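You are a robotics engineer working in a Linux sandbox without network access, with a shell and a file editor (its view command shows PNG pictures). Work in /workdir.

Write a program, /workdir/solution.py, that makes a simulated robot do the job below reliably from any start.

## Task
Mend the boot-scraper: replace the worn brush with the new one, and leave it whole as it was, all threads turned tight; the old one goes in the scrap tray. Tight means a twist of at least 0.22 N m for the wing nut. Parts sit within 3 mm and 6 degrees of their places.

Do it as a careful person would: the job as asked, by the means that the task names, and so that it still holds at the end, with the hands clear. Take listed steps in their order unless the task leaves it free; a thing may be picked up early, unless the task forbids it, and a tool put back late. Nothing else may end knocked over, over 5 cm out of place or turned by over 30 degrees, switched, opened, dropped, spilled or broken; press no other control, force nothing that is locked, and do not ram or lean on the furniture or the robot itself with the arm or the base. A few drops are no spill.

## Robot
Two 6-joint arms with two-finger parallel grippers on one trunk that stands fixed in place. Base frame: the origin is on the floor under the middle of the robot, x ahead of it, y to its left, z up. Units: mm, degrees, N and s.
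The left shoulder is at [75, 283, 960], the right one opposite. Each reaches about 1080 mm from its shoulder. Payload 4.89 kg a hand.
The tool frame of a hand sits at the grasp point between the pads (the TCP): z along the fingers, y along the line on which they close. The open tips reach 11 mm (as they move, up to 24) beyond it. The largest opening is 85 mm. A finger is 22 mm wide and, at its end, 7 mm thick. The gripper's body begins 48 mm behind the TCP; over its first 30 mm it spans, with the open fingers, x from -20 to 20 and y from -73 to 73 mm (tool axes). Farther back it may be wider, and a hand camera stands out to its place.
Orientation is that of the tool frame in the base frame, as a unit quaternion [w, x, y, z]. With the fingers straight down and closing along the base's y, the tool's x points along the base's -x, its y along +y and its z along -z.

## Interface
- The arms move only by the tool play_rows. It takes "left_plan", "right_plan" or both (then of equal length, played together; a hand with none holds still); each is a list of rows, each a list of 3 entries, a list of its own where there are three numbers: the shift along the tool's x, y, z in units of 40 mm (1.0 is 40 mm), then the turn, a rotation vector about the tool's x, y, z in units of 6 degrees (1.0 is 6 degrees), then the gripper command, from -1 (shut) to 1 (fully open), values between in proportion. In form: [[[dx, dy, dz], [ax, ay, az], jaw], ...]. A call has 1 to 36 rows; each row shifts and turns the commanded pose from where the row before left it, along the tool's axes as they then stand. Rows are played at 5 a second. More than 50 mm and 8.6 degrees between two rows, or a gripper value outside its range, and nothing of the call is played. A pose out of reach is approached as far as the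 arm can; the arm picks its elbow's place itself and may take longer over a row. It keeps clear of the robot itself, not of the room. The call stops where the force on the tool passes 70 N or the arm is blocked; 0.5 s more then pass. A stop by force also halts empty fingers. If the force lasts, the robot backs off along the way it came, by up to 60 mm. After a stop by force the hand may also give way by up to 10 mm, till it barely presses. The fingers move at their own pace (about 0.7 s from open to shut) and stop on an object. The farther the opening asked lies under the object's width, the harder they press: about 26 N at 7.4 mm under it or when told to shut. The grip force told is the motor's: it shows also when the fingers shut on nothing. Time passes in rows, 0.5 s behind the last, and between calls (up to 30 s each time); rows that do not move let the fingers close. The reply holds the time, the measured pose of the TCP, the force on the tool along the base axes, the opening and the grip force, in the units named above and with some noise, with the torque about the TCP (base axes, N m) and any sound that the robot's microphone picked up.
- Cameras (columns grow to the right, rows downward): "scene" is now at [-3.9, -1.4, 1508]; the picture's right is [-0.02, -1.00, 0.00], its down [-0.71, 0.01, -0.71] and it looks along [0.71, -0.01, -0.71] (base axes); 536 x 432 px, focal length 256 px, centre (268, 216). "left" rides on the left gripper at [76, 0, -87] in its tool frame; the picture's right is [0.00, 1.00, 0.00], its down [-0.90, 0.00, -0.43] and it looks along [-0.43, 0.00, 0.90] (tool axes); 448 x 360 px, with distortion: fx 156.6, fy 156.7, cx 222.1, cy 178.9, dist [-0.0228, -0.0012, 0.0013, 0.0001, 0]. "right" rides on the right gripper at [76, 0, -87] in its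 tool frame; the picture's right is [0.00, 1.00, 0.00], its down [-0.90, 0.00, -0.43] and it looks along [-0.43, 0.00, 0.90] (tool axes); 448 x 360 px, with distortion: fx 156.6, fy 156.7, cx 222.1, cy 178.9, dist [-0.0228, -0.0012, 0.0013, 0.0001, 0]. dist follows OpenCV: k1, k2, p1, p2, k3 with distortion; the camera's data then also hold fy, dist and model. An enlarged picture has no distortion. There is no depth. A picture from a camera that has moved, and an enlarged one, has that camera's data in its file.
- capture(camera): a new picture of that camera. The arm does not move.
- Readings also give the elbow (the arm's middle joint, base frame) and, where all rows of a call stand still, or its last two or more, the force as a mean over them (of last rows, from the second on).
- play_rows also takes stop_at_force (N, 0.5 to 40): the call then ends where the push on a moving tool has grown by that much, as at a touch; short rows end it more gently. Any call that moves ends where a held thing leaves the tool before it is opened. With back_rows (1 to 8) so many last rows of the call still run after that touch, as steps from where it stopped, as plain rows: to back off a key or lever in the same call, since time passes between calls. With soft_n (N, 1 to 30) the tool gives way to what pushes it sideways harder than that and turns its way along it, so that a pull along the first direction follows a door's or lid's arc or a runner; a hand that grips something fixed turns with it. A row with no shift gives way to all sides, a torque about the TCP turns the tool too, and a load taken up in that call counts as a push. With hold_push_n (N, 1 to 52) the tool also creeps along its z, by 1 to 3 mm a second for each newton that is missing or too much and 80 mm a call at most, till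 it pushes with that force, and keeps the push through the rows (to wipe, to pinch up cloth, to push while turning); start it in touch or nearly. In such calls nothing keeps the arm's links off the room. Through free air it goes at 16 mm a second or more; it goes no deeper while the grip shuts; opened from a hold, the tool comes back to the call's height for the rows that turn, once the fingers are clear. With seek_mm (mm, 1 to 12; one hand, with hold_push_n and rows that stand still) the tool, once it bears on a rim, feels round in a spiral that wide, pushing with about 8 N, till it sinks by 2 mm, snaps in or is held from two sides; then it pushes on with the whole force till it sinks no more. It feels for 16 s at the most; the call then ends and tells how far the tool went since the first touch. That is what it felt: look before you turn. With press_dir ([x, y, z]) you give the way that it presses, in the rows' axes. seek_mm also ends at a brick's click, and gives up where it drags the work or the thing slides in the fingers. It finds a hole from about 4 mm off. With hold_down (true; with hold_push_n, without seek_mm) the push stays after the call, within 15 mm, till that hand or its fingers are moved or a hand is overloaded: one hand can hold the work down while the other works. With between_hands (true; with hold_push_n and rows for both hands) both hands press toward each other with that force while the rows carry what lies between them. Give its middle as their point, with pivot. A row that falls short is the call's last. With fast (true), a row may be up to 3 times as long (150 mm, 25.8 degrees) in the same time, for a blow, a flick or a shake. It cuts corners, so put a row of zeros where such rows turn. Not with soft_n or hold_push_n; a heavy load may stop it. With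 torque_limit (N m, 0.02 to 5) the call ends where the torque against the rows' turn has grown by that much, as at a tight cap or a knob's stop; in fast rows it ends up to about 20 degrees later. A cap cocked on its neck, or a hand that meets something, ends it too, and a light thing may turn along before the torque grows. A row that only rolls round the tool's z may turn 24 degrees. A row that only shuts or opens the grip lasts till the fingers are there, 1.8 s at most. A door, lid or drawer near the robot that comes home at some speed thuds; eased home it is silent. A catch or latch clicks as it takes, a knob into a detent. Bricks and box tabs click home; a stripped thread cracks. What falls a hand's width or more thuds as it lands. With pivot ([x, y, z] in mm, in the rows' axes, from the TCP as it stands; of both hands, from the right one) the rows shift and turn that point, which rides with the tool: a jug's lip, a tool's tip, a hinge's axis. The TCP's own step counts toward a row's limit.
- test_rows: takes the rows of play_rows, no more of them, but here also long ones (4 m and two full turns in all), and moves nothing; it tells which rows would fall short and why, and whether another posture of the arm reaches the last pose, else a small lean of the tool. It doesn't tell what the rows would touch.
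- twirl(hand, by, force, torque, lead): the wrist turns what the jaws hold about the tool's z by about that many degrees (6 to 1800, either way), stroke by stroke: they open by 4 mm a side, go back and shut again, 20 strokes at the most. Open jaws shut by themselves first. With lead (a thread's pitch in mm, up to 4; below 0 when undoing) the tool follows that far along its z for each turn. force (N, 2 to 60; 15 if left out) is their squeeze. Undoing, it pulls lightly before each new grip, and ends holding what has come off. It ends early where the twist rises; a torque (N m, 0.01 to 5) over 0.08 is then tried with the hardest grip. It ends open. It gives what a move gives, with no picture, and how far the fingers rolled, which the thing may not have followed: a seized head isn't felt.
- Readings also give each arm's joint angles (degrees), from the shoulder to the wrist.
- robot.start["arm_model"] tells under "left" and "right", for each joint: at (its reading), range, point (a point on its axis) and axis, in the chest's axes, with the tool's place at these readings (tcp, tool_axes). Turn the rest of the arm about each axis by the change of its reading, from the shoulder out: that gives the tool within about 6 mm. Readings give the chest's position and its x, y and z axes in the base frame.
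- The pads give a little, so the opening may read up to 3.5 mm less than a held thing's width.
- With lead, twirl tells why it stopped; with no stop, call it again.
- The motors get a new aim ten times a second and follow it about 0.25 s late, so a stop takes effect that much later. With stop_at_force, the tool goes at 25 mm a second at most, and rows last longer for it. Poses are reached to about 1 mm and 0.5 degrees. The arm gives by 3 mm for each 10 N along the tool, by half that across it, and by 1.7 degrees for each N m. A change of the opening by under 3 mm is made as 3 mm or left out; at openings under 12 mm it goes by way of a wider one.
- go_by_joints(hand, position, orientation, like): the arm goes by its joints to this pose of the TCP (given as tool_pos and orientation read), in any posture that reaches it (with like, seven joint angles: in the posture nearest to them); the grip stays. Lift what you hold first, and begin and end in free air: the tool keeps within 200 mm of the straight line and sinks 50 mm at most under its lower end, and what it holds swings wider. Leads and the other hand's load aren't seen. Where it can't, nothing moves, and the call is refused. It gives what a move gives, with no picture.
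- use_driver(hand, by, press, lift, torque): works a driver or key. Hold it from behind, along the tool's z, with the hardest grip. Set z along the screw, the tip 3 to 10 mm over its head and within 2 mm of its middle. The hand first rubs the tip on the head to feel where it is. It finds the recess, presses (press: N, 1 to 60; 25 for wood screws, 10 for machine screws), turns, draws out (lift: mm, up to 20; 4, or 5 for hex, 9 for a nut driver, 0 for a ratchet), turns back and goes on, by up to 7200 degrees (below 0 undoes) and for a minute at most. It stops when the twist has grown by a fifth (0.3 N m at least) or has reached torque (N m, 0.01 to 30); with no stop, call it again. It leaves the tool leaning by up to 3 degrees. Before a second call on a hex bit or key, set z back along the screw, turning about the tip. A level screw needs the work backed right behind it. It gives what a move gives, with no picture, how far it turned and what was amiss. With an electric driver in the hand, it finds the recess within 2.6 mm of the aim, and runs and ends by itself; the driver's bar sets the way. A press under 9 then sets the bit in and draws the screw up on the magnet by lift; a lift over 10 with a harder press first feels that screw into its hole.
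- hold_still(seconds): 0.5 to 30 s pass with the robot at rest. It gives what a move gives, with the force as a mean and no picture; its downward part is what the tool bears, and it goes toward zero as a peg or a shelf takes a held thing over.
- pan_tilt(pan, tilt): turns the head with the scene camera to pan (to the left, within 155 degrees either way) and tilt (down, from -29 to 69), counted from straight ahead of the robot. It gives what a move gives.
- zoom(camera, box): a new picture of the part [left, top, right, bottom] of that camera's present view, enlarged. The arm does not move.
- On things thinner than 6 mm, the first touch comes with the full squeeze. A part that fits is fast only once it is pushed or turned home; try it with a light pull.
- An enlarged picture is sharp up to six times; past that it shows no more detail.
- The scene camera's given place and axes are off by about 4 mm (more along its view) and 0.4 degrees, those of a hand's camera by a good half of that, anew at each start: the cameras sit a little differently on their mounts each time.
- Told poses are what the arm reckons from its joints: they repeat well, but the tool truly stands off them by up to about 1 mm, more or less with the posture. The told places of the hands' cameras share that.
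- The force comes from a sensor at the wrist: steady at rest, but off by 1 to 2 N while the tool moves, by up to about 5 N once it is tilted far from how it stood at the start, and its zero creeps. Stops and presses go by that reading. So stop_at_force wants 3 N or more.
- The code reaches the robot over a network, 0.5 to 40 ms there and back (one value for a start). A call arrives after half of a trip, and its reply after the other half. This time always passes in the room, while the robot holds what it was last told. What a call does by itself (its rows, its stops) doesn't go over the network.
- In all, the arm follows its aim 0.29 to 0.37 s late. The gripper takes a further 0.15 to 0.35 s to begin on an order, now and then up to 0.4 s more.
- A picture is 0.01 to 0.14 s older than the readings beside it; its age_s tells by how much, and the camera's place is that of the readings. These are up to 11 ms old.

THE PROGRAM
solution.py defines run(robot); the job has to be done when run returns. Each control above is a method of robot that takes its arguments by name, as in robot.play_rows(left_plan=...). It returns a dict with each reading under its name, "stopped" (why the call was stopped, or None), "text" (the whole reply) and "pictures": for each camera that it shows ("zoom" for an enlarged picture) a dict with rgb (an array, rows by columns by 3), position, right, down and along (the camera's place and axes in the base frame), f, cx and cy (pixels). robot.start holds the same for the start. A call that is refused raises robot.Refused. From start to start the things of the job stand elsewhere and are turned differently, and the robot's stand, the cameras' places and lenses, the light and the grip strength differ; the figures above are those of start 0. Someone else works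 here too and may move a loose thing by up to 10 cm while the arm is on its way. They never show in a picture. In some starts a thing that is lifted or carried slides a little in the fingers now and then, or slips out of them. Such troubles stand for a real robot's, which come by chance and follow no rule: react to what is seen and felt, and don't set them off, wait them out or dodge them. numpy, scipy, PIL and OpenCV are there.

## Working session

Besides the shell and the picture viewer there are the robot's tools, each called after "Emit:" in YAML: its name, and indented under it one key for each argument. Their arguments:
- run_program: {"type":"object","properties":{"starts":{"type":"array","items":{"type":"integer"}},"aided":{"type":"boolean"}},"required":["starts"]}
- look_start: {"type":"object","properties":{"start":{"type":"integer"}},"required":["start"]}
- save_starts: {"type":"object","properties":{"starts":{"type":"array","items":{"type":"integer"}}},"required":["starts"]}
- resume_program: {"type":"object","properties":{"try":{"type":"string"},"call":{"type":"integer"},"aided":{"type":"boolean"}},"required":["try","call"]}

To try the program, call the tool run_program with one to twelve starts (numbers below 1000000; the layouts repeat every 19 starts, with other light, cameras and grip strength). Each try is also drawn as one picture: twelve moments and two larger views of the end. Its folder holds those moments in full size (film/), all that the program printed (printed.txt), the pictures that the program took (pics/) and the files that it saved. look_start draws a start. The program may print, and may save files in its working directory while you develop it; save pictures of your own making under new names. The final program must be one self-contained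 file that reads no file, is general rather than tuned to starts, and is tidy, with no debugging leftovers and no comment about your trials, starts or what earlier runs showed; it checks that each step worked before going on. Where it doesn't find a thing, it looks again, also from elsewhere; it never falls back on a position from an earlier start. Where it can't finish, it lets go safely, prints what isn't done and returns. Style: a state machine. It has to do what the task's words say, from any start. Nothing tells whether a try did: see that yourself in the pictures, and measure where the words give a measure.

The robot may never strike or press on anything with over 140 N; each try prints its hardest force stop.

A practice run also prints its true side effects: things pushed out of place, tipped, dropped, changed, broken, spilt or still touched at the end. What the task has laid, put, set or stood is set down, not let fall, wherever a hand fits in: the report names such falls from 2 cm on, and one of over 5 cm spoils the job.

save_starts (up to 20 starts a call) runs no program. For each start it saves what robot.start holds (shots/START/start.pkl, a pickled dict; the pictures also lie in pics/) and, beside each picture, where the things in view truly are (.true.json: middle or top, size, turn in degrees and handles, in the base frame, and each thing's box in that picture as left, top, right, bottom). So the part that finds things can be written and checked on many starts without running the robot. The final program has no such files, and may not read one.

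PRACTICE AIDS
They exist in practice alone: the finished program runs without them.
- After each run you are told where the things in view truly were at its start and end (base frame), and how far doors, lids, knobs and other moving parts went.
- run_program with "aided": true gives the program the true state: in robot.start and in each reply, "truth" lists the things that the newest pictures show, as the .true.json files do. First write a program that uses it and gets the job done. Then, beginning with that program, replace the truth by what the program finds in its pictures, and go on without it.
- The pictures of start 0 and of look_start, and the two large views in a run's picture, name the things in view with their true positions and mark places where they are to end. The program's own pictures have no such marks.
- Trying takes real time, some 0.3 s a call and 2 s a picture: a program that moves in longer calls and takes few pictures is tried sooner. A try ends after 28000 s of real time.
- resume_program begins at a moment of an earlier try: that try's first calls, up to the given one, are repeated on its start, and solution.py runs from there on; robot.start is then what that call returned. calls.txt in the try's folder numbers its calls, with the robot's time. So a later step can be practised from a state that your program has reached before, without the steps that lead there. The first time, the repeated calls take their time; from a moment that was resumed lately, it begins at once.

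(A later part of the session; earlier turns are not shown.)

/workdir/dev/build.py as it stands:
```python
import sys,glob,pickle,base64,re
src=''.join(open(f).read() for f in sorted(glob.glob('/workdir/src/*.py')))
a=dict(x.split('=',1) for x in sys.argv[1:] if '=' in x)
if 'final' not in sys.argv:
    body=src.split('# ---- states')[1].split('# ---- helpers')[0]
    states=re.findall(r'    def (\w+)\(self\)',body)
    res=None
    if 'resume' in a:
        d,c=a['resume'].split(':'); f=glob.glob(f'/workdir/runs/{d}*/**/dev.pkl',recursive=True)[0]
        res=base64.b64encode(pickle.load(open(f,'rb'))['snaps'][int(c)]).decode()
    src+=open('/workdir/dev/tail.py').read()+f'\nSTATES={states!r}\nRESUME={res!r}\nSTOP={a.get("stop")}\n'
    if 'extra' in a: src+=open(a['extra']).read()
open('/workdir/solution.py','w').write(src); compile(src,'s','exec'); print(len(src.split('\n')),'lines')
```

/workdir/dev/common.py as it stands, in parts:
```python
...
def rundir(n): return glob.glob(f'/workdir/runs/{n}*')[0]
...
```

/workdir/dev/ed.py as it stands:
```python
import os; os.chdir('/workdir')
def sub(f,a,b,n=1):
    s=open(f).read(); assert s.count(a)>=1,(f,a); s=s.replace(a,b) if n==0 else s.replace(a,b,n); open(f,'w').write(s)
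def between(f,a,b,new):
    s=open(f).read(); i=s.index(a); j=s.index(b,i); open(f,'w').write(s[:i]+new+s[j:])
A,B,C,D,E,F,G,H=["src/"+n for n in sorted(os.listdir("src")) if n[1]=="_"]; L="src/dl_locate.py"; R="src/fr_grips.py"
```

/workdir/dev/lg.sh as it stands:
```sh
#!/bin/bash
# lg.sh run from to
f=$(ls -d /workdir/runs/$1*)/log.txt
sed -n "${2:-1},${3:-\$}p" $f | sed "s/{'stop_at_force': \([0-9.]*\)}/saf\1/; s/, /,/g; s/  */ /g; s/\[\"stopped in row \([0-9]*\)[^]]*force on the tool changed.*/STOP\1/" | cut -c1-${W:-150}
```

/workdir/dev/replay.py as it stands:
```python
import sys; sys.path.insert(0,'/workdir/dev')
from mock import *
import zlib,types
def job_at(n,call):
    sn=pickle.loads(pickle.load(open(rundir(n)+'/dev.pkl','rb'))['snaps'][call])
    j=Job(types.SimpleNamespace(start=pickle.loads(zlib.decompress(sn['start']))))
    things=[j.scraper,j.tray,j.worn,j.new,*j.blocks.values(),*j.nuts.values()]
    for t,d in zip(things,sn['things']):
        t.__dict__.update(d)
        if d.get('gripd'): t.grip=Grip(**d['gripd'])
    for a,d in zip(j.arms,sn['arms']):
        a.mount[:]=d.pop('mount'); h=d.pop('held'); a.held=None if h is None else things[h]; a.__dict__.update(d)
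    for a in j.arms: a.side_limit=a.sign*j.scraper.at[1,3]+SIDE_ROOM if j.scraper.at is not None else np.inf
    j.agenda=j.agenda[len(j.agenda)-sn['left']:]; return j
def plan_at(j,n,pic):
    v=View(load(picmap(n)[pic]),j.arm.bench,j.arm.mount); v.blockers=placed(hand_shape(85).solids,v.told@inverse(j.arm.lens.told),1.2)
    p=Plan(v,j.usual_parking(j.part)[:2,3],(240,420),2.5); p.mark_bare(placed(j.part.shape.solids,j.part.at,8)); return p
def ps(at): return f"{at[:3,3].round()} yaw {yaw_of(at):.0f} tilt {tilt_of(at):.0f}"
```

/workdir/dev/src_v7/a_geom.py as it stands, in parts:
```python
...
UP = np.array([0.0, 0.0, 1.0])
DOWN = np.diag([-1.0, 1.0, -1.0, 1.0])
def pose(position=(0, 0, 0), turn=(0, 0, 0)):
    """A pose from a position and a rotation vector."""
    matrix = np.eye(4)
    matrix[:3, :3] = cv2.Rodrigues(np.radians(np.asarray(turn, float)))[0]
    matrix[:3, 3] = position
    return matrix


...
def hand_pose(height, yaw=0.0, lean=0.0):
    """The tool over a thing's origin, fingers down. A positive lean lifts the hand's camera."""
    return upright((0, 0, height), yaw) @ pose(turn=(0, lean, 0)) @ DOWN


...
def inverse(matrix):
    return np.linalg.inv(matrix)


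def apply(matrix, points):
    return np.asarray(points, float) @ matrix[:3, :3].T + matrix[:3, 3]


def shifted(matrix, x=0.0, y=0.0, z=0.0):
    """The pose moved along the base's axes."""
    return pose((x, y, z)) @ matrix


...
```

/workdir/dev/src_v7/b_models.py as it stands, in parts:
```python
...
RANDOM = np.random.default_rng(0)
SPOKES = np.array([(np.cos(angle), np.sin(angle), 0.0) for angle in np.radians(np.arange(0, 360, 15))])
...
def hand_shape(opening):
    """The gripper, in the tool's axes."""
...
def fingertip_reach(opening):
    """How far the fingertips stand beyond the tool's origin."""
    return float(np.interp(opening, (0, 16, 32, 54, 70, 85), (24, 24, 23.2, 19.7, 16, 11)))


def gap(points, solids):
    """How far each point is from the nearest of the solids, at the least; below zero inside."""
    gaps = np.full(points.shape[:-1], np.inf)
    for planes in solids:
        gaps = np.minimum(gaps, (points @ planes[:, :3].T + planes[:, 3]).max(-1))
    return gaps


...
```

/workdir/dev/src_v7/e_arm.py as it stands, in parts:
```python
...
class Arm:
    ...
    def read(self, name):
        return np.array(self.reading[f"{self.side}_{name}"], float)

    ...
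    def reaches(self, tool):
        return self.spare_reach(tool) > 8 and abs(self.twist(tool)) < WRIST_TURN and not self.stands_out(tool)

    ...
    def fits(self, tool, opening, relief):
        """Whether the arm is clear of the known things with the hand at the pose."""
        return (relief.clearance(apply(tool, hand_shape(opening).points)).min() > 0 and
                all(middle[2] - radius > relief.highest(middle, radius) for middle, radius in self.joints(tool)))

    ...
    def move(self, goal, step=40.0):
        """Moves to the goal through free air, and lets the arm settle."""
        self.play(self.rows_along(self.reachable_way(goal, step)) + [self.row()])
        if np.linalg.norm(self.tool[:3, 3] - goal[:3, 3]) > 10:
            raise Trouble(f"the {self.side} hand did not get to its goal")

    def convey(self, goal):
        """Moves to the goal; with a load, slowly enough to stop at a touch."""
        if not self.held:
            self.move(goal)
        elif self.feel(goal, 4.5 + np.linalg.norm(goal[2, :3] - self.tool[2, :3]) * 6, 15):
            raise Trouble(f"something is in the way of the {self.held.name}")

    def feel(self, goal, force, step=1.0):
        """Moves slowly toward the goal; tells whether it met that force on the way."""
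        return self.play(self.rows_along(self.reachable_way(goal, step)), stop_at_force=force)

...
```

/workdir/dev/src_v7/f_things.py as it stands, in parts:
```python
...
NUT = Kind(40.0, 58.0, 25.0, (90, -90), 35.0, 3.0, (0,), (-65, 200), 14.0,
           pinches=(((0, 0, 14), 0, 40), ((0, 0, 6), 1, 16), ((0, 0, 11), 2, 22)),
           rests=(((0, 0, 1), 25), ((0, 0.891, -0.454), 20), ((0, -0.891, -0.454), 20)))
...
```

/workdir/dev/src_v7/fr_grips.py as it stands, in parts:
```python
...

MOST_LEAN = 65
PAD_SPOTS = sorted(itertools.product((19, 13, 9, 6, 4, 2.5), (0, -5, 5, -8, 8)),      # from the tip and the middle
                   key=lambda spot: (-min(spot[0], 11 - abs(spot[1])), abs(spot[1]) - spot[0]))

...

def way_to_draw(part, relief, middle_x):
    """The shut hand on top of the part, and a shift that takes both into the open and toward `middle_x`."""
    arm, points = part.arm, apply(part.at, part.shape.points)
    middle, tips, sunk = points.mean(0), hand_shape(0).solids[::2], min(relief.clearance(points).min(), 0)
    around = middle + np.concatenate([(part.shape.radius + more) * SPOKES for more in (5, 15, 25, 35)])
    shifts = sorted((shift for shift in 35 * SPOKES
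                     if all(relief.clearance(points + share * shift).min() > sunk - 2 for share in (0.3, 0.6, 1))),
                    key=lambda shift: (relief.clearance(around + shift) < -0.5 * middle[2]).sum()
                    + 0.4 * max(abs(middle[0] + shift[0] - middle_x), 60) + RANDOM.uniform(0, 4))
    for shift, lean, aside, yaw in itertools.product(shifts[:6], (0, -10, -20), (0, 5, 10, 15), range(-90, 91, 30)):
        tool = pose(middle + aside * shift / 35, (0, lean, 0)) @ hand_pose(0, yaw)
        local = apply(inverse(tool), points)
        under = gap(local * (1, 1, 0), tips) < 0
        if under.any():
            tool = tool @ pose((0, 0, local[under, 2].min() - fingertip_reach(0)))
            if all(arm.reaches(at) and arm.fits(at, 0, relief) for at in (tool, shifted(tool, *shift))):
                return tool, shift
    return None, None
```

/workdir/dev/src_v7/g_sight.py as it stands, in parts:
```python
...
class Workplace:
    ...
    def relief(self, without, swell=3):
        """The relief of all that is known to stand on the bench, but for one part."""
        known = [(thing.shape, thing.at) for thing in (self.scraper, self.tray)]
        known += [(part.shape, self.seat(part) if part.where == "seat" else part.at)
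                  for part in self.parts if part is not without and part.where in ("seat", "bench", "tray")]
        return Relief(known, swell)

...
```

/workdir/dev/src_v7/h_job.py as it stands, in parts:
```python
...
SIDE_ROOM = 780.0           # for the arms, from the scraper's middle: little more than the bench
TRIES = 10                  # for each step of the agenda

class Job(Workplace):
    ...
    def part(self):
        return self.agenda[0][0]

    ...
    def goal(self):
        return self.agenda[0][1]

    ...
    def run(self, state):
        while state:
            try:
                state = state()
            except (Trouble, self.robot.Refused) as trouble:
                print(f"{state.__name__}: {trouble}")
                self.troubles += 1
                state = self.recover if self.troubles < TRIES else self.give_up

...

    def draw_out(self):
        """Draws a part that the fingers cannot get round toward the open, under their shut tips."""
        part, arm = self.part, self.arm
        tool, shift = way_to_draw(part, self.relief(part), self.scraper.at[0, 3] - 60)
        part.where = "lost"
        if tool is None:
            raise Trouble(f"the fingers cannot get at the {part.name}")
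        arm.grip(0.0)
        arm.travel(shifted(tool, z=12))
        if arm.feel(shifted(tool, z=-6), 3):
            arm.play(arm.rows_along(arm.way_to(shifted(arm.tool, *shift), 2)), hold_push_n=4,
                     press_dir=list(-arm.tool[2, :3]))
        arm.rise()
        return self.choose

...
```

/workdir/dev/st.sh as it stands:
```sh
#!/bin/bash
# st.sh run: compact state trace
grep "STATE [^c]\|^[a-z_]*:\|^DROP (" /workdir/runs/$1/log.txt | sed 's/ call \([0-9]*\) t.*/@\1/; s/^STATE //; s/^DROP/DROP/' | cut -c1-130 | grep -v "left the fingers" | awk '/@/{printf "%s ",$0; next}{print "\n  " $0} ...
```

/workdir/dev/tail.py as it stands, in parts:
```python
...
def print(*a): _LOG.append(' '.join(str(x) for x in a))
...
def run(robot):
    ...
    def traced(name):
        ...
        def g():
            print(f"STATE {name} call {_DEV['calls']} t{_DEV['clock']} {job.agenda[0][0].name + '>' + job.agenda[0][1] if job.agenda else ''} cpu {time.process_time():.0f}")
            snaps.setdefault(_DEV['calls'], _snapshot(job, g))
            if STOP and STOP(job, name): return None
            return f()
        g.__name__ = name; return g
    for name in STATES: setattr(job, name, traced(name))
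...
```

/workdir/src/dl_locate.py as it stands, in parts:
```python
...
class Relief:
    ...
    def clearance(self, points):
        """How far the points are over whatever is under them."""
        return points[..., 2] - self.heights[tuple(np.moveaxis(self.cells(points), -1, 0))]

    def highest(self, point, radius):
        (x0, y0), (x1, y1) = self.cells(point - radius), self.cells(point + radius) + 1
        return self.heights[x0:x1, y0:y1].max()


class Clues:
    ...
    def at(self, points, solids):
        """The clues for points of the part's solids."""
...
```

View /workdir/pics/m.png

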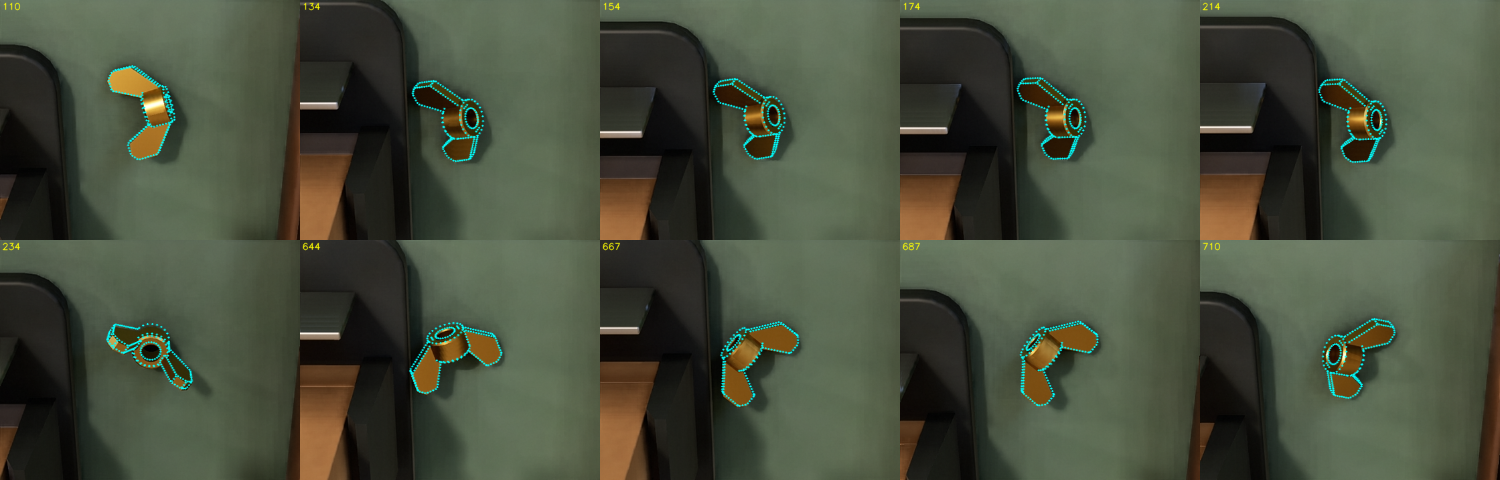

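```bash
cd /workdir && W=170 dev/lg.sh 026_start55 823 834 | grep -v FIT;  W=170 dev/lg.sh 026_start55 886 897| grep -v FIT; grep -n -B8 -A3 "in the way of the new brush" runs/026_start61/log.txt | cut -c1-200; for r in runs/02[1-6]_start*; do [ -f $r/log.txt ] && grep -h "^[a-z_]*: " $r/log.txt; done | sed 's/left \|right //g' | sort | uniq -c | sort -rn | head -30; for s in take_anyhow draw_out set_right search; do echo $s $(cat runs/02[1-6]_start*/log.txt | grep "STATE $s" | grep -c nut); done
```

```text
STATE take_anyhow call 644 t1099.9 left wing nut>seat cpu 56
 #645 t1103.3 l n4 p[754.7,196.3,911.9] y-0.3 l0.1 F[0.0,-1.7,-0.5] T[0.23,0.02,0.02] w85.3 
 #647 t1105.7 l n1 p[754.8,196.5,912.0] y-0.3 l0.1 F[0.3,-1.2,-0.3] T[0.17,0.08,0.03] w33.7 
 #648 t1108.8 l n12 p[755.4,173.6,892.3] y-72.1 l12.2 F[-0.7,-1.6,-0.4] T[0.2,-0.09,0.06] w33.7 
 #649 t1110.0 l n3 p[755.7,173.6,836.8] y-72.1 l12.2 F[-0.4,-1.8,-0.3] T[0.23,-0.05,0.05] w33.7 
 #650 t1113.7 l n15 saf10.0 p[753.7,173.8,766.3] y-72.1 l12.2 F[-0.6,-1.0,-0.7] T[0.12,-0.06,0.06] w33.7 
 #651 t1115.3 l n1 p[753.1,172.9,766.3] y-72.1 l12.2 F[-0.3,-1.2,-0.1] T[0.2,-0.03,0.05] w15.6 
take_anyhow: the fingers did not get the left wing nut
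STATE recover call 651 t1115.3 left wing nut>seat cpu 57
 #652 t1116.8 l n1 p[753.2,173.1,765.2] y-72.1 l12.2 F[-0.7,-1.5,-0.5] T[0.17,-0.08,0.05] w36.0 
 #653 t1122.7 l n26 saf15.0 p[753.9,173.4,890.6] y-72.1 l12.2 F[-0.5,-1.4,-1.0] T[0.13,-0.06,0.03] w36.0 
STATE choose call 653 t1122.7 left wing nut>seat cpu 57
STATE take_anyhow call 687 t1172.2 left wing nut>seat cpu 63
 #688 t1175.7 l n4 p[754.6,196.6,911.8] y0.0 l0.2 F[0.1,-1.1,-0.3] T[0.17,0.02,0.01] w85.3 
 #690 t1178.8 l n1 p[754.7,196.8,911.8] y0.0 l0.2 F[-0.3,-1.3,-0.4] T[0.18,-0.03,0.01] w52.4 
 #691 t1183.6 l n21 p[734.7,187.3,890.7] y-132.7 l18.0 F[-0.4,-1.5,0.3] T[0.2,-0.04,-0.01] w52.4 
 #692 t1184.9 l n3 p[734.9,187.5,835.2] y-132.6 l18.0 F[-0.9,-1.6,0.4] T[0.23,-0.12,0.01] w52.4 
 #693 t1188.6 l n15 saf10.0 p[734.3,187.6,765.4] y-132.6 l18.0 F[-0.8,-1.9,0.4] T[0.27,-0.1,0.0] w52.4 
 #694 t1190.8 l n1 p[736.4,187.8,771.2] y-132.7 l17.7 F[0.5,-1.8,11.5] T[0.32,-0.02,0.0] w26.5 
take_anyhow: the fingers did not get the left wing nut
STATE recover call 694 t1190.8 left wing nut>seat cpu 65
 #695 t1192.5 l n1 p[736.5,187.9,770.7] y-132.7 l17.8 F[-1.4,-1.0,0.0] T[0.12,-0.17,0.02] w46.9 
 #696 t1198.0 l n24 saf15.0 p[734.9,187.7,884.0] y-132.7 l17.8 F[-0.4,-0.8,-0.2] T[0.1,-0.03,-0.01] w46.9 
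STATE choose call 696 t1198.0 left wing nut>seat cpu 65
455-  #373 t614.4 r n1  p[721.3, -275.1, 895.0] y24.2 l0.2 F[-0.6, 0.7, -0.1] T[-0.11, -0.09, 0.02] w66.4 
456-  #374 t616.1 r n5  p[721.5, -275.0, 812.2] y24.2 l0.2 F[0.0, -0.2, 0.5] T[0.04, -0.01, 0.03] w66.4 
457-  #375 t618.8 r n10 {'stop_at_force': 10.0} p[721.8, -275.0, 765.0] y24.2 l0.3 F[-0.5, 0.0, 1.0] T[0.0, -0.08, 0.03] w66.4 
458-  #376 t620.8 r n1  p[721.6, -274.9, 765.2] y24.6 l0.4 F[-1.6, 0.5, 1.3] T[-0.11, -0.26, -0.01] w54.0 
459-FIT pic377 gold q0.77 [ 720.71 -274.83    0.39] yaw 24.5 tilt 0.4 | T new brush [721.0, -276.0] z0.0 y24.0 t0
460-STATE choose call 377 t620.8 new brush>seat cpu 23
461-STATE put_on call 377 t620.8 new brush>seat cpu 23
462-  #378 t623.2 r n8 {'stop_at_force': 4.5} p[721.3, -275.0, 799.7] y24.6 l0.3 F[-0.5, -0.4, -1.5] T[0.04, -0.08, 0.02] w54.0 ["stopped in row 4 (right hand): the force on the tool changed by as muc
463:put_on: something is in the way of the new brush
464-STATE recover call 378 t623.2 new brush>seat cpu 23
465-FIT tufts pic379 q0.94 [ 720.3  -274.88   34.76] yaw 24.5 tilt 0.4 | T new brush [721.0, -276.0] z35.0 y24.0 t0
466-  #380 t627.7 r n17 {'stop_at_force': 15.0} p[721.1, -275.1, 879.5] y24.6 l0.3 F[-1.0, 0.0, -2.0] T[-0.01, -0.15, 0.0] w54.0 
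     32 lay_down: the wing nut the fingers
     21 put_on: the wing nut the fingers
     18 put_on: the side brush the fingers
     17 lay_down: the side brush the fingers
     15 put_on: the new brush the fingers
     12 pick_up: the wing nut is not where it was left
     10 lay_down: the worn brush the fingers
      9 pick_up: the boot-scraper is not to be seen
      9 find_parking: there is no bare place for the new brush
      6 pick_up: the worn brush the fingers
      4 take_anyhow: the fingers did not get the wing nut
      3 slide_down: the new brush cannot be made out between the fingers
      3 pick_up: the side brush the fingers
      3 pick_up: the side brush is not where it was left
      2 set_right: the wing nut the fingers
      2 set_right: the new brush the fingers
      1 take_anyhow: the wing nut the fingers
      1 take_anyhow: the wing nut is not where it was left
      1 take_anyhow: the fingers met something beside the worn brush
      1 take_anyhow: the fingers met something beside the new brush
      1 slide_down: the new brush the fingers
      1 set_right: the arm was stopped: stopped in row 6 (hand): the arm was blocked (forearm on something outside); the commanded pose is now the measured one
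      1 put_on: the wing nut cannot be made out between the fingers
      1 put_on: something is in the way of the new brush
      1 pick_up: the fingers met something beside the new brush
      1 pick_up: the fingers did not get the side brush
take_anyhow 47
draw_out 10
set_right 32
search 113
```

```bash
cd /workdir && for k in "boot-scraper is not to be seen" "no bare place" "forearm on something" "did not get the" "is not where it was left"; do echo "$k: $(grep -c "$k" runs/02[1-6]_start*/log.txt | grep -v ':0' | sed 's/runs.//; s/.log.txt//' | tr '\n' ' ')"; done; ls runs | tail -12
```

```text
boot-scraper is not to be seen: 022_start24:9 
no bare place: 021_start21:9 
forearm on something: 022_start26:2 
did not get the: 022_start25:2 026_start55:2 026_start60:1 
is not where it was left: 021_start18:2 022_start23:1 022_start24:1 022_start25:1 022_start26:1 022_start27:1 023_start28:1 023_start31:1 023_start32:1 023_start33:2 026_start55:1 026_start56:1 026_start60:1 026_start61:1 
024_start45
025_start34
025_start41
025_start43
026_start51
026_start53
026_start54
026_start55
026_start56
026_start60
026_start61
026_start62
```

```bash
cd /workdir && python3 - <<'EOF'
import sys; sys.path.insert(0,'dev')
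from ed import *
s=open(R).read(); i=s.index('def way_to_draw(')
open(R,'w').write(s[:i]+'''def tips_behind(points, way, lean, yaw, relief):
    """The shut hand on the bench just behind a low part's points, as it is to go that way."""
    spot = points.mean(0) + (((points - points.mean(0)) @ way).min() - 14) * way
    spot[2] = relief.highest(spot, 12) + 2 + abs(lean) / 5
    if points[:, 2].max() - 28 < spot[2] < points[:, 2].mean():
        yield pose(spot, (0, lean, 0)) @ hand_pose(fingertip_reach(0), yaw)


def tips_on_top(points, way, lean, yaw, _):
    """The shut hand on top of a part's points, at their middle or farther that way."""
    for ahead in (0, 5, 10, 15):
        tool = pose(points.mean(0) + ahead * way, (0, lean, 0)) @ hand_pose(0, yaw)
        local = apply(inverse(tool), points)
        under = gap(local * (1, 1, 0), hand_shape(0).solids[::2]) < 0
        if under.any():
            yield tool @ pose((0, 0, local[under, 2].min() - fingertip_reach(0)))


def way_to_draw(part, relief, middle_x):
    """The shut hand at the part, and a shift that takes both into the open and toward `middle_x`."""
    arm, points = part.arm, apply(part.at, part.shape.points)
    middle, sunk = points.mean(0), min(relief.clearance(points).min(), 0)
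    around = middle + np.concatenate([(part.shape.radius + more) * SPOKES for more in (5, 15, 25, 35)])
    ways = sorted((way for way in SPOKES
                   if all(relief.clearance(points + far * way).min() > sunk - 2 for far in (10, 20, STROKE))),
                  key=lambda way: (relief.clearance(around + STROKE * way) < -0.5 * middle[2]).sum()
                  + 0.4 * max(abs(middle[0] + STROKE * way[0] - middle_x), 60) + RANDOM.uniform(0, 4))
    yaws = sorted(range(-90, 91, 15), key=lambda yaw: RANDOM.random())
    for tips, way, lean, yaw in itertools.product((tips_behind, tips_on_top), ways[:6], (0, -10, -20), yaws):
        for tool in tips(points, way, lean, yaw, relief):
            if all(arm.reaches(at) and arm.fits(at, 0, relief) for at in (tool, shifted(tool, *STROKE * way))):
                return tool, STROKE * way
    return None, None


''')
sub(R,'MOST_LEAN = 65\n','MOST_LEAN = 65\nSTROKE = 35.0               # by which a part is drawn out\n')
EOF
tail -c 300 dev/src_v7/fr_grips.py | cat -A | tail -4; tail -c 200 src/fr_grips.py | cat -A | tail -4
cat > /tmp/a.py <<'EOF'
import sys,re; sys.path.insert(0,'/workdir/dev')
from replay import *
for d in sorted(glob.glob('runs/02[1-9]_start*')):
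    n=os.path.basename(d)
    if not os.path.exists(d+'/dev.pkl'): continue
    for c in re.findall(r'STATE draw_out call (\d+)',open(d+'/log.txt').read()):
        j=job_at(n,int(c)); p=j.part; t=time.process_time(); tool,sh=way_to_draw(p,j.relief(p),j.scraper.at[0,3]-60)
        print(n,c,p.name,ps(inverse(j.scraper.at)@p.at),'|',tool is not None and ps(inverse(j.scraper.at)@tool@DOWN),sh,round(time.process_time()-t,1))
EOF
OMP_NUM_THREADS=1 python3 /tmp/a.py
```

```text
                return tool, shift$
    return None, None$
$
$
                return tool, STROKE * way$
    return None, None$
$
$
021_start17 443 new brush [-19. -19.  59.] yaw -87 tilt 29 | [-15. -10. 132.] yaw 90 tilt 0 [ -9.06 -33.81   0.  ] 0.0
021_start18 625 left wing nut [-31. 215.  13.] yaw -50 tilt 121 | [-24. 220.  44.] yaw -60 tilt 0 [-17.5  -30.31   0.  ] 0.0
021_start19 462 worn brush [88. 26. 42.] yaw -158 tilt 180 | [88. 25. 66.] yaw -45 tilt 0 [-30.31  17.5    0.  ] 0.0
021_start19 493 worn brush [88. 26. 42.] yaw -36 tilt 180 | [87. 25. 66.] yaw -15 tilt 0 [-30.31  17.5    0.  ] 0.0
021_start19 524 worn brush [86. 30. 45.] yaw -54 tilt 178 | [86. 29. 69.] yaw -75 tilt 0 [-24.75  24.75   0.  ] 0.0
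021_start19 555 worn brush [87. 12. 42.] yaw -19 tilt 180 | [88. 14. 66.] yaw -15 tilt 0 [-24.75  24.75   0.  ] 0.0
021_start19 586 worn brush [78. 14. 46.] yaw 93 tilt 154 | [86. 13. 76.] yaw 60 tilt 0 [ 0. 35.  0.] 0.0
021_start19 616 worn brush [78. 14. 46.] yaw 89 tilt 154 | [86. 12. 76.] yaw -60 tilt 0 [ 0. 35.  0.] 0.0
021_start19 646 worn brush [86. 13. 42.] yaw -18 tilt 180 | [86. 15. 66.] yaw -45 tilt 0 [-17.5   30.31   0.  ] 0.0
022_start27 206 right wing nut [  -1. -191.    0.] yaw -176 tilt 0 | [  -6. -190.   46.] yaw 90 tilt 0 [-33.81   9.06   0.  ] 0.0
023_start30 303 worn brush [127. 108.  42.] yaw -3 tilt 180 | [120. 108.  67.] yaw 15 tilt 10 [ -9.06 -33.81   0.  ] 0.0
023_start30 330 worn brush [122.  86.  42.] yaw -49 tilt 180 | [ 47. -37.  40.] yaw 15 tilt 10 [17.5  30.31  0.  ] 0.0
023_start30 357 worn brush [122.  62.  42.] yaw -27 tilt 180 | [115.  63.  67.] yaw 60 tilt 10 [ -0. -35.   0.] 0.0
023_start30 384 worn brush [122.  39.  42.] yaw -15 tilt 180 | [114.  38.  66.] yaw 90 tilt 10 [ -0. -35.   0.] 0.1
023_start30 411 worn brush [123.  15.  42.] yaw -25 tilt 180 | [116.  16.  67.] yaw 45 tilt 10 [ 0. 35.  0.] 0.1
023_start30 438 worn brush [124.  -8.  42.] yaw -65 tilt 180 | [58. 53. 40.] yaw 75 tilt 10 [ 24.75 -24.75   0.  ] 0.0
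023_start30 465 worn brush [124. -28.  42.] yaw -85 tilt 180 | [118. -12.  67.] yaw 0 tilt 10 [ 0. 35.  0.] 0.0
023_start30 492 worn brush [131. -10.  42.] yaw -56 tilt 180 | [120.  -2.  67.] yaw -15 tilt 10 [-9.06 33.81  0.  ] 0.0
023_start30 519 worn brush [127.  12.  42.] yaw -33 tilt 180 | [121.  13.  67.] yaw 15 tilt 10 [ -9.06 -33.81   0.  ] 0.0
026_start53 122 left wing nut [-70. 170.  13.] yaw -65 tilt 120 | [-57. 160.  28.] yaw -15 tilt 10 [-33.81   9.06   0.  ] 0.0
026_start53 306 right wing nut [  -1. -178.    0.] yaw 20 tilt 0 | [  -1. -178.   39.] yaw 90 tilt 0 [-33.81  -9.06   0.  ] 0.0
026_start55 134 left wing nut [-34. 173.  13.] yaw 28 tilt 120 | [-40. 168.  44.] yaw -30 tilt 0 [-33.81   9.06   0.  ] 0.0
026_start55 154 left wing nut [-47. 173.  13.] yaw 26 tilt 118 | [-15. 166.  29.] yaw -75 tilt 20 [-35.   0.   0.] 0.0
026_start55 174 left wing nut [-44. 172.  13.] yaw 20 tilt 119 | [-52. 174.  41.] yaw 45 tilt 0 [-24.75  24.75   0.  ] 0.0
026_start55 194 left wing nut [-43. 170.  13.] yaw -157 tilt 119 | [-44. 165.  44.] yaw 90 tilt 0 [-30.31  17.5    0.  ] 0.0
026_start55 214 left wing nut [-43. 170.  13.] yaw -159 tilt 117 | [-50. 173.  42.] yaw 15 tilt 0 [-24.75  24.75   0.  ] 0.0
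026_start55 667 left wing nut [-33. 156.   9.] yaw 120 tilt 90 | [-38. 173.  40.] yaw -30 tilt 0 [-24.75  24.75   0.  ] 0.0
026_start60 424 new brush [  -2. -245.    0.] yaw 176 tilt 0 | [  -1. -245.   66.] yaw -90 tilt 0 [-30.31 -17.5    0.  ] 0.2
```

```bash
cd /workdir && python3 - <<'EOF'
import sys; sys.path.insert(0,'dev')
from ed import *
between(R,'def tips_behind(','def tips_on_top(','''def tips_behind(points, way, lean, yaw, relief):
    """The shut hand on the bench just behind a small part's points, as it is to go that way."""
    middle = points.mean(0)
    for aside in (0, 5, -5, 10, -10):
        spot = middle + (((points - middle) @ way).min() - 14) * way + aside * np.cross(way, UP)
        spot[2] = relief.highest(spot, 12) + 2 + abs(lean) / 5
        if spot[2] < middle[2]:
            yield pose(spot, (0, lean, 0)) @ hand_pose(fingertip_reach(0), yaw)


''')
sub(R,'''    for tips, way, lean, yaw in itertools.product((tips_behind, tips_on_top), ways[:6], (0, -10, -20), yaws):
''','''    methods = [tips_behind] * (part.kind is NUT) + [tips_on_top]
    for tips, lean, way, yaw in itertools.product(methods, (0, -10, -20), ways[:6], yaws):
''')
sub(H,'''    def draw_out(self):
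        """Draws a part that the fingers cannot get round toward the open, under their shut tips."""''','''    def draw_out(self):
        """Draws a part that the fingers cannot get round toward the open, with their shut tips."""''')
sub(H,'TRIES = 10 ','TRIES = 14 ')
sub(E,'''        if not self.held:
            self.move(goal)
        elif self.feel(goal, 4.5 + np.linalg.norm(goal[2, :3] - self.tool[2, :3]) * 6, 15):
''','''        tilting, lifting = np.linalg.norm(goal[2, :3] - self.tool[2, :3]), goal[2, 3] > self.tool[2, 3] + 20
        if not self.held:
            self.move(goal)
        elif self.feel(goal, 4.5 + 6 * tilting + 2.5 * lifting, 15):
''')
sub(H,'''            except (Trouble, self.robot.Refused) as trouble:
                print(f"{state.__name__}: {trouble}")''','''            except Exception as trouble:        # whatever it is, the hands have to be got clear
                print(f"{state.__name__}: {trouble}")''')
sub(H,'''            except (Trouble, self.robot.Refused) as trouble:
                print(f"give_up''','''            except Exception as trouble:
                print(f"give_up''')
sub('dev/tail.py','''            return f()
''','''            try: return f()
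            except (Trouble, robot.Refused): raise
            except Exception: print('CRASH ' + traceback.format_exc()); raise
''')
EOF
OMP_NUM_THREADS=1 python3 /tmp/a.py | grep nut; python3 dev/build.py resume=026_start55:134 "stop=lambda j,n: len(j.agenda)<10"
```

```text
021_start18 625 left wing nut [-31. 215.  13.] yaw -50 tilt 121 | [-24. 220.  44.] yaw -60 tilt 0 [-17.5  -30.31   0.  ] 0.1
022_start27 206 right wing nut [  -1. -191.    0.] yaw -176 tilt 0 | [  -6. -190.   46.] yaw 90 tilt 0 [-33.81   9.06   0.  ] 0.1
026_start53 122 left wing nut [-70. 170.  13.] yaw -65 tilt 120 | [-51. 165.  26.] yaw -60 tilt 0 [-33.81   9.06   0.  ] 0.0
026_start53 306 right wing nut [  -1. -178.    0.] yaw 20 tilt 0 | [  -1. -178.   39.] yaw 90 tilt 0 [-33.81  -9.06   0.  ] 0.1
026_start55 134 left wing nut [-34. 173.  13.] yaw 28 tilt 120 | [  6. 171.  26.] yaw -90 tilt 0 [-35.   0.   0.] 0.0
026_start55 154 left wing nut [-47. 173.  13.] yaw 26 tilt 118 | [ -7. 171.  26.] yaw -90 tilt 0 [-35.   0.   0.] 0.0
026_start55 174 left wing nut [-44. 172.  13.] yaw 20 tilt 119 | [ -6. 169.  26.] yaw -90 tilt 0 [-35.   0.   0.] 0.0
026_start55 194 left wing nut [-43. 170.  13.] yaw -157 tilt 119 | [-44. 165.  44.] yaw 90 tilt 0 [-30.31  17.5    0.  ] 0.1
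026_start55 214 left wing nut [-43. 170.  13.] yaw -159 tilt 117 | [ -4. 168.  26.] yaw -90 tilt 0 [-35.   0.   0.] 0.0
026_start55 667 left wing nut [-33. 156.   9.] yaw 120 tilt 90 | [  8. 168.  26.] yaw -90 tilt 0 [-35.   0.   0.] 0.0
2244 lines
```

Emit:
resume_program:
  try: "026_start55"
  call: 134

```text
start 55: the program ran to its end; ended at 392 s after 83 calls; force stops 0; side effects: none; picture: runs/027_start55/film.png
truly, at the start (base frame, mm): new brush middle [865.0, -232.0, 761.0], turned -159.0 degrees; side brush middle [785.0, 93.0, 805.0], turned -90.0 degrees; side brush middle [785.0, -93.0, 805.0], turned 90.0 degrees; wing nut middle [785.0, 105.0, 851.0], turned -90.0 degrees; wing nut middle [785.0, -105.0, 851.0], turned -90.0 degrees; worn brush middle [785.0, 0.0, 773.0], turned -90.0 degrees; boots scrap top [805.0, 300.0, 744.0], turned 0.0 degrees
truly, at the end (base frame, mm): new brush middle [865.0, -232.0, 761.0], turned -159.0 degrees; side brush middle [785.0, 93.0, 805.0], turned -90.0 degrees; side brush middle [785.0, -94.0, 805.0], turned 90.0 degrees; wing nut middle [722.0, 201.0, 751.0], turned 91.0 degrees; wing nut middle [785.0, -105.0, 851.0], turned -90.0 degrees; worn brush middle [785.0, 0.0, 773.0], turned -90.0 degrees; boots scrap top [805.0, 300.0, 744.0], turned 0.0 degrees
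```

```bash
cd /workdir; dev/st.sh 027_start55 | cut -c1-600; grep -v "^FIT\|^COL" runs/027_start55/log.txt | sed -n 1,16p | sed "s/, /,/g" | cut -c1-170; cat > /tmp/b.py <<'EOF'
import sys,re; sys.path.insert(0,'/workdir/dev')
from replay import *
n=sys.argv[1]
for s,c in re.findall(r'STATE (take_anyhow|draw_out|pick_up) call (\d+)',open(rundir(n)+'/log.txt').read()):
    j=job_at(n,int(c)); p=j.part
    if p.where in('astray','bench'): print(s,c,p.name,p.where,ps(inverse(j.scraper.at)@p.at))
EOF
OMP_NUM_THREADS=1 python3 /tmp/b.py 027_start55
```

```text
TA@134 draw_out@134 S@140 TA@154 SR@162 S@170 TA@184 SR@192 S@201 learn_camera@217 

STATE choose call 134 t0 left wing nut>bench cpu 1
STATE take_anyhow call 134 t0 left wing nut>bench cpu 1
STATE draw_out call 134 t0 left wing nut>bench cpu 1
  #135 t223.8 l n1  p[815.0,274.4,900.3] y0.0 l0.1 F[-0.3,-0.7,0.4] T[0.09,-0.07,0.0] w0.0 
  #136 t227.1 l n13  p[790.6,170.0,891.0] y-89.8 l0.1 F[-0.3,-0.5,0.1] T[0.08,-0.05,0.02] w0.0 
  #137 t228.6 l n4  p[790.4,170.3,778.5] y-89.8 l0.1 F[-0.4,-0.8,0.4] T[0.12,-0.07,0.03] w0.0 
  #138 t232.7 l n19 {'stop_at_force': 3.0} p[790.1,170.3,763.6] y-89.8 l0.0 F[-0.4,-0.6,0.6] T[0.11,-0.04,0.02] w0.0 ["stopped in row 18 (left hand): the force on the too
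  #139 t236.9 l n18 {'hold_push_n': 4.0,'press_dir': [-0.0,-0.0,1.0]} p[756.4,169.7,763.9] y-89.8 l0.1 F[1.4,-0.4,2.4] T[0.15,-0.04,0.01] w0.0 
  #140 t238.6 l n5  p[755.8,170.7,888.8] y-89.8 l0.1 F[-0.2,-0.7,-0.9] T[0.09,-0.04,0.01] w0.0 
STATE choose call 140 t238.6 left wing nut>bench cpu 1
STATE search call 140 t238.6 left wing nut>bench cpu 1
  #141 t240.4 l n1  p[755.7,170.6,889.0] y-90.1 l0.1 F[-0.4,-0.8,-0.5] T[0.12,-0.07,0.0] w85.3 
  #142 t241.5 l n2  p[755.8,170.6,899.3] y-90.1 l0.1 F[-0.6,-0.9,-0.2] T[0.14,-0.1,0.0] w85.3 
  #143 t244.8 l n13  p[711.1,275.3,970.3] y-0.2 l0.3 F[0.5,-1.0,-0.4] T[0.15,0.04,0.01] w85.3 
  #145 t246.9 l n7  p[710.6,54.6,970.2] y-0.2 l0.2 F[-0.4,-0.3,0.3] T[0.05,-0.05,0.02] w85.3 
  #147 t248.6 l n5  p[814.6,165.4,969.8] y0.1 l0.4 F[-0.5,-0.2,-0.3] T[0.03,-0.09,0.02] w85.3 
take_anyhow 134 left wing nut astray [-34. 173.  13.] yaw 28 tilt 120
draw_out 134 left wing nut astray [-34. 173.  13.] yaw 28 tilt 120
take_anyhow 154 left wing nut astray [-62. 175.   8.] yaw 14 tilt 88
take_anyhow 184 left wing nut astray [-134.  133.    9.] yaw -42 tilt 90
```

```bash
cd /workdir && cp -r src dev/src_v8 && python3 dev/build.py extra=dev/drop.py
```

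```text
2281 lines
```

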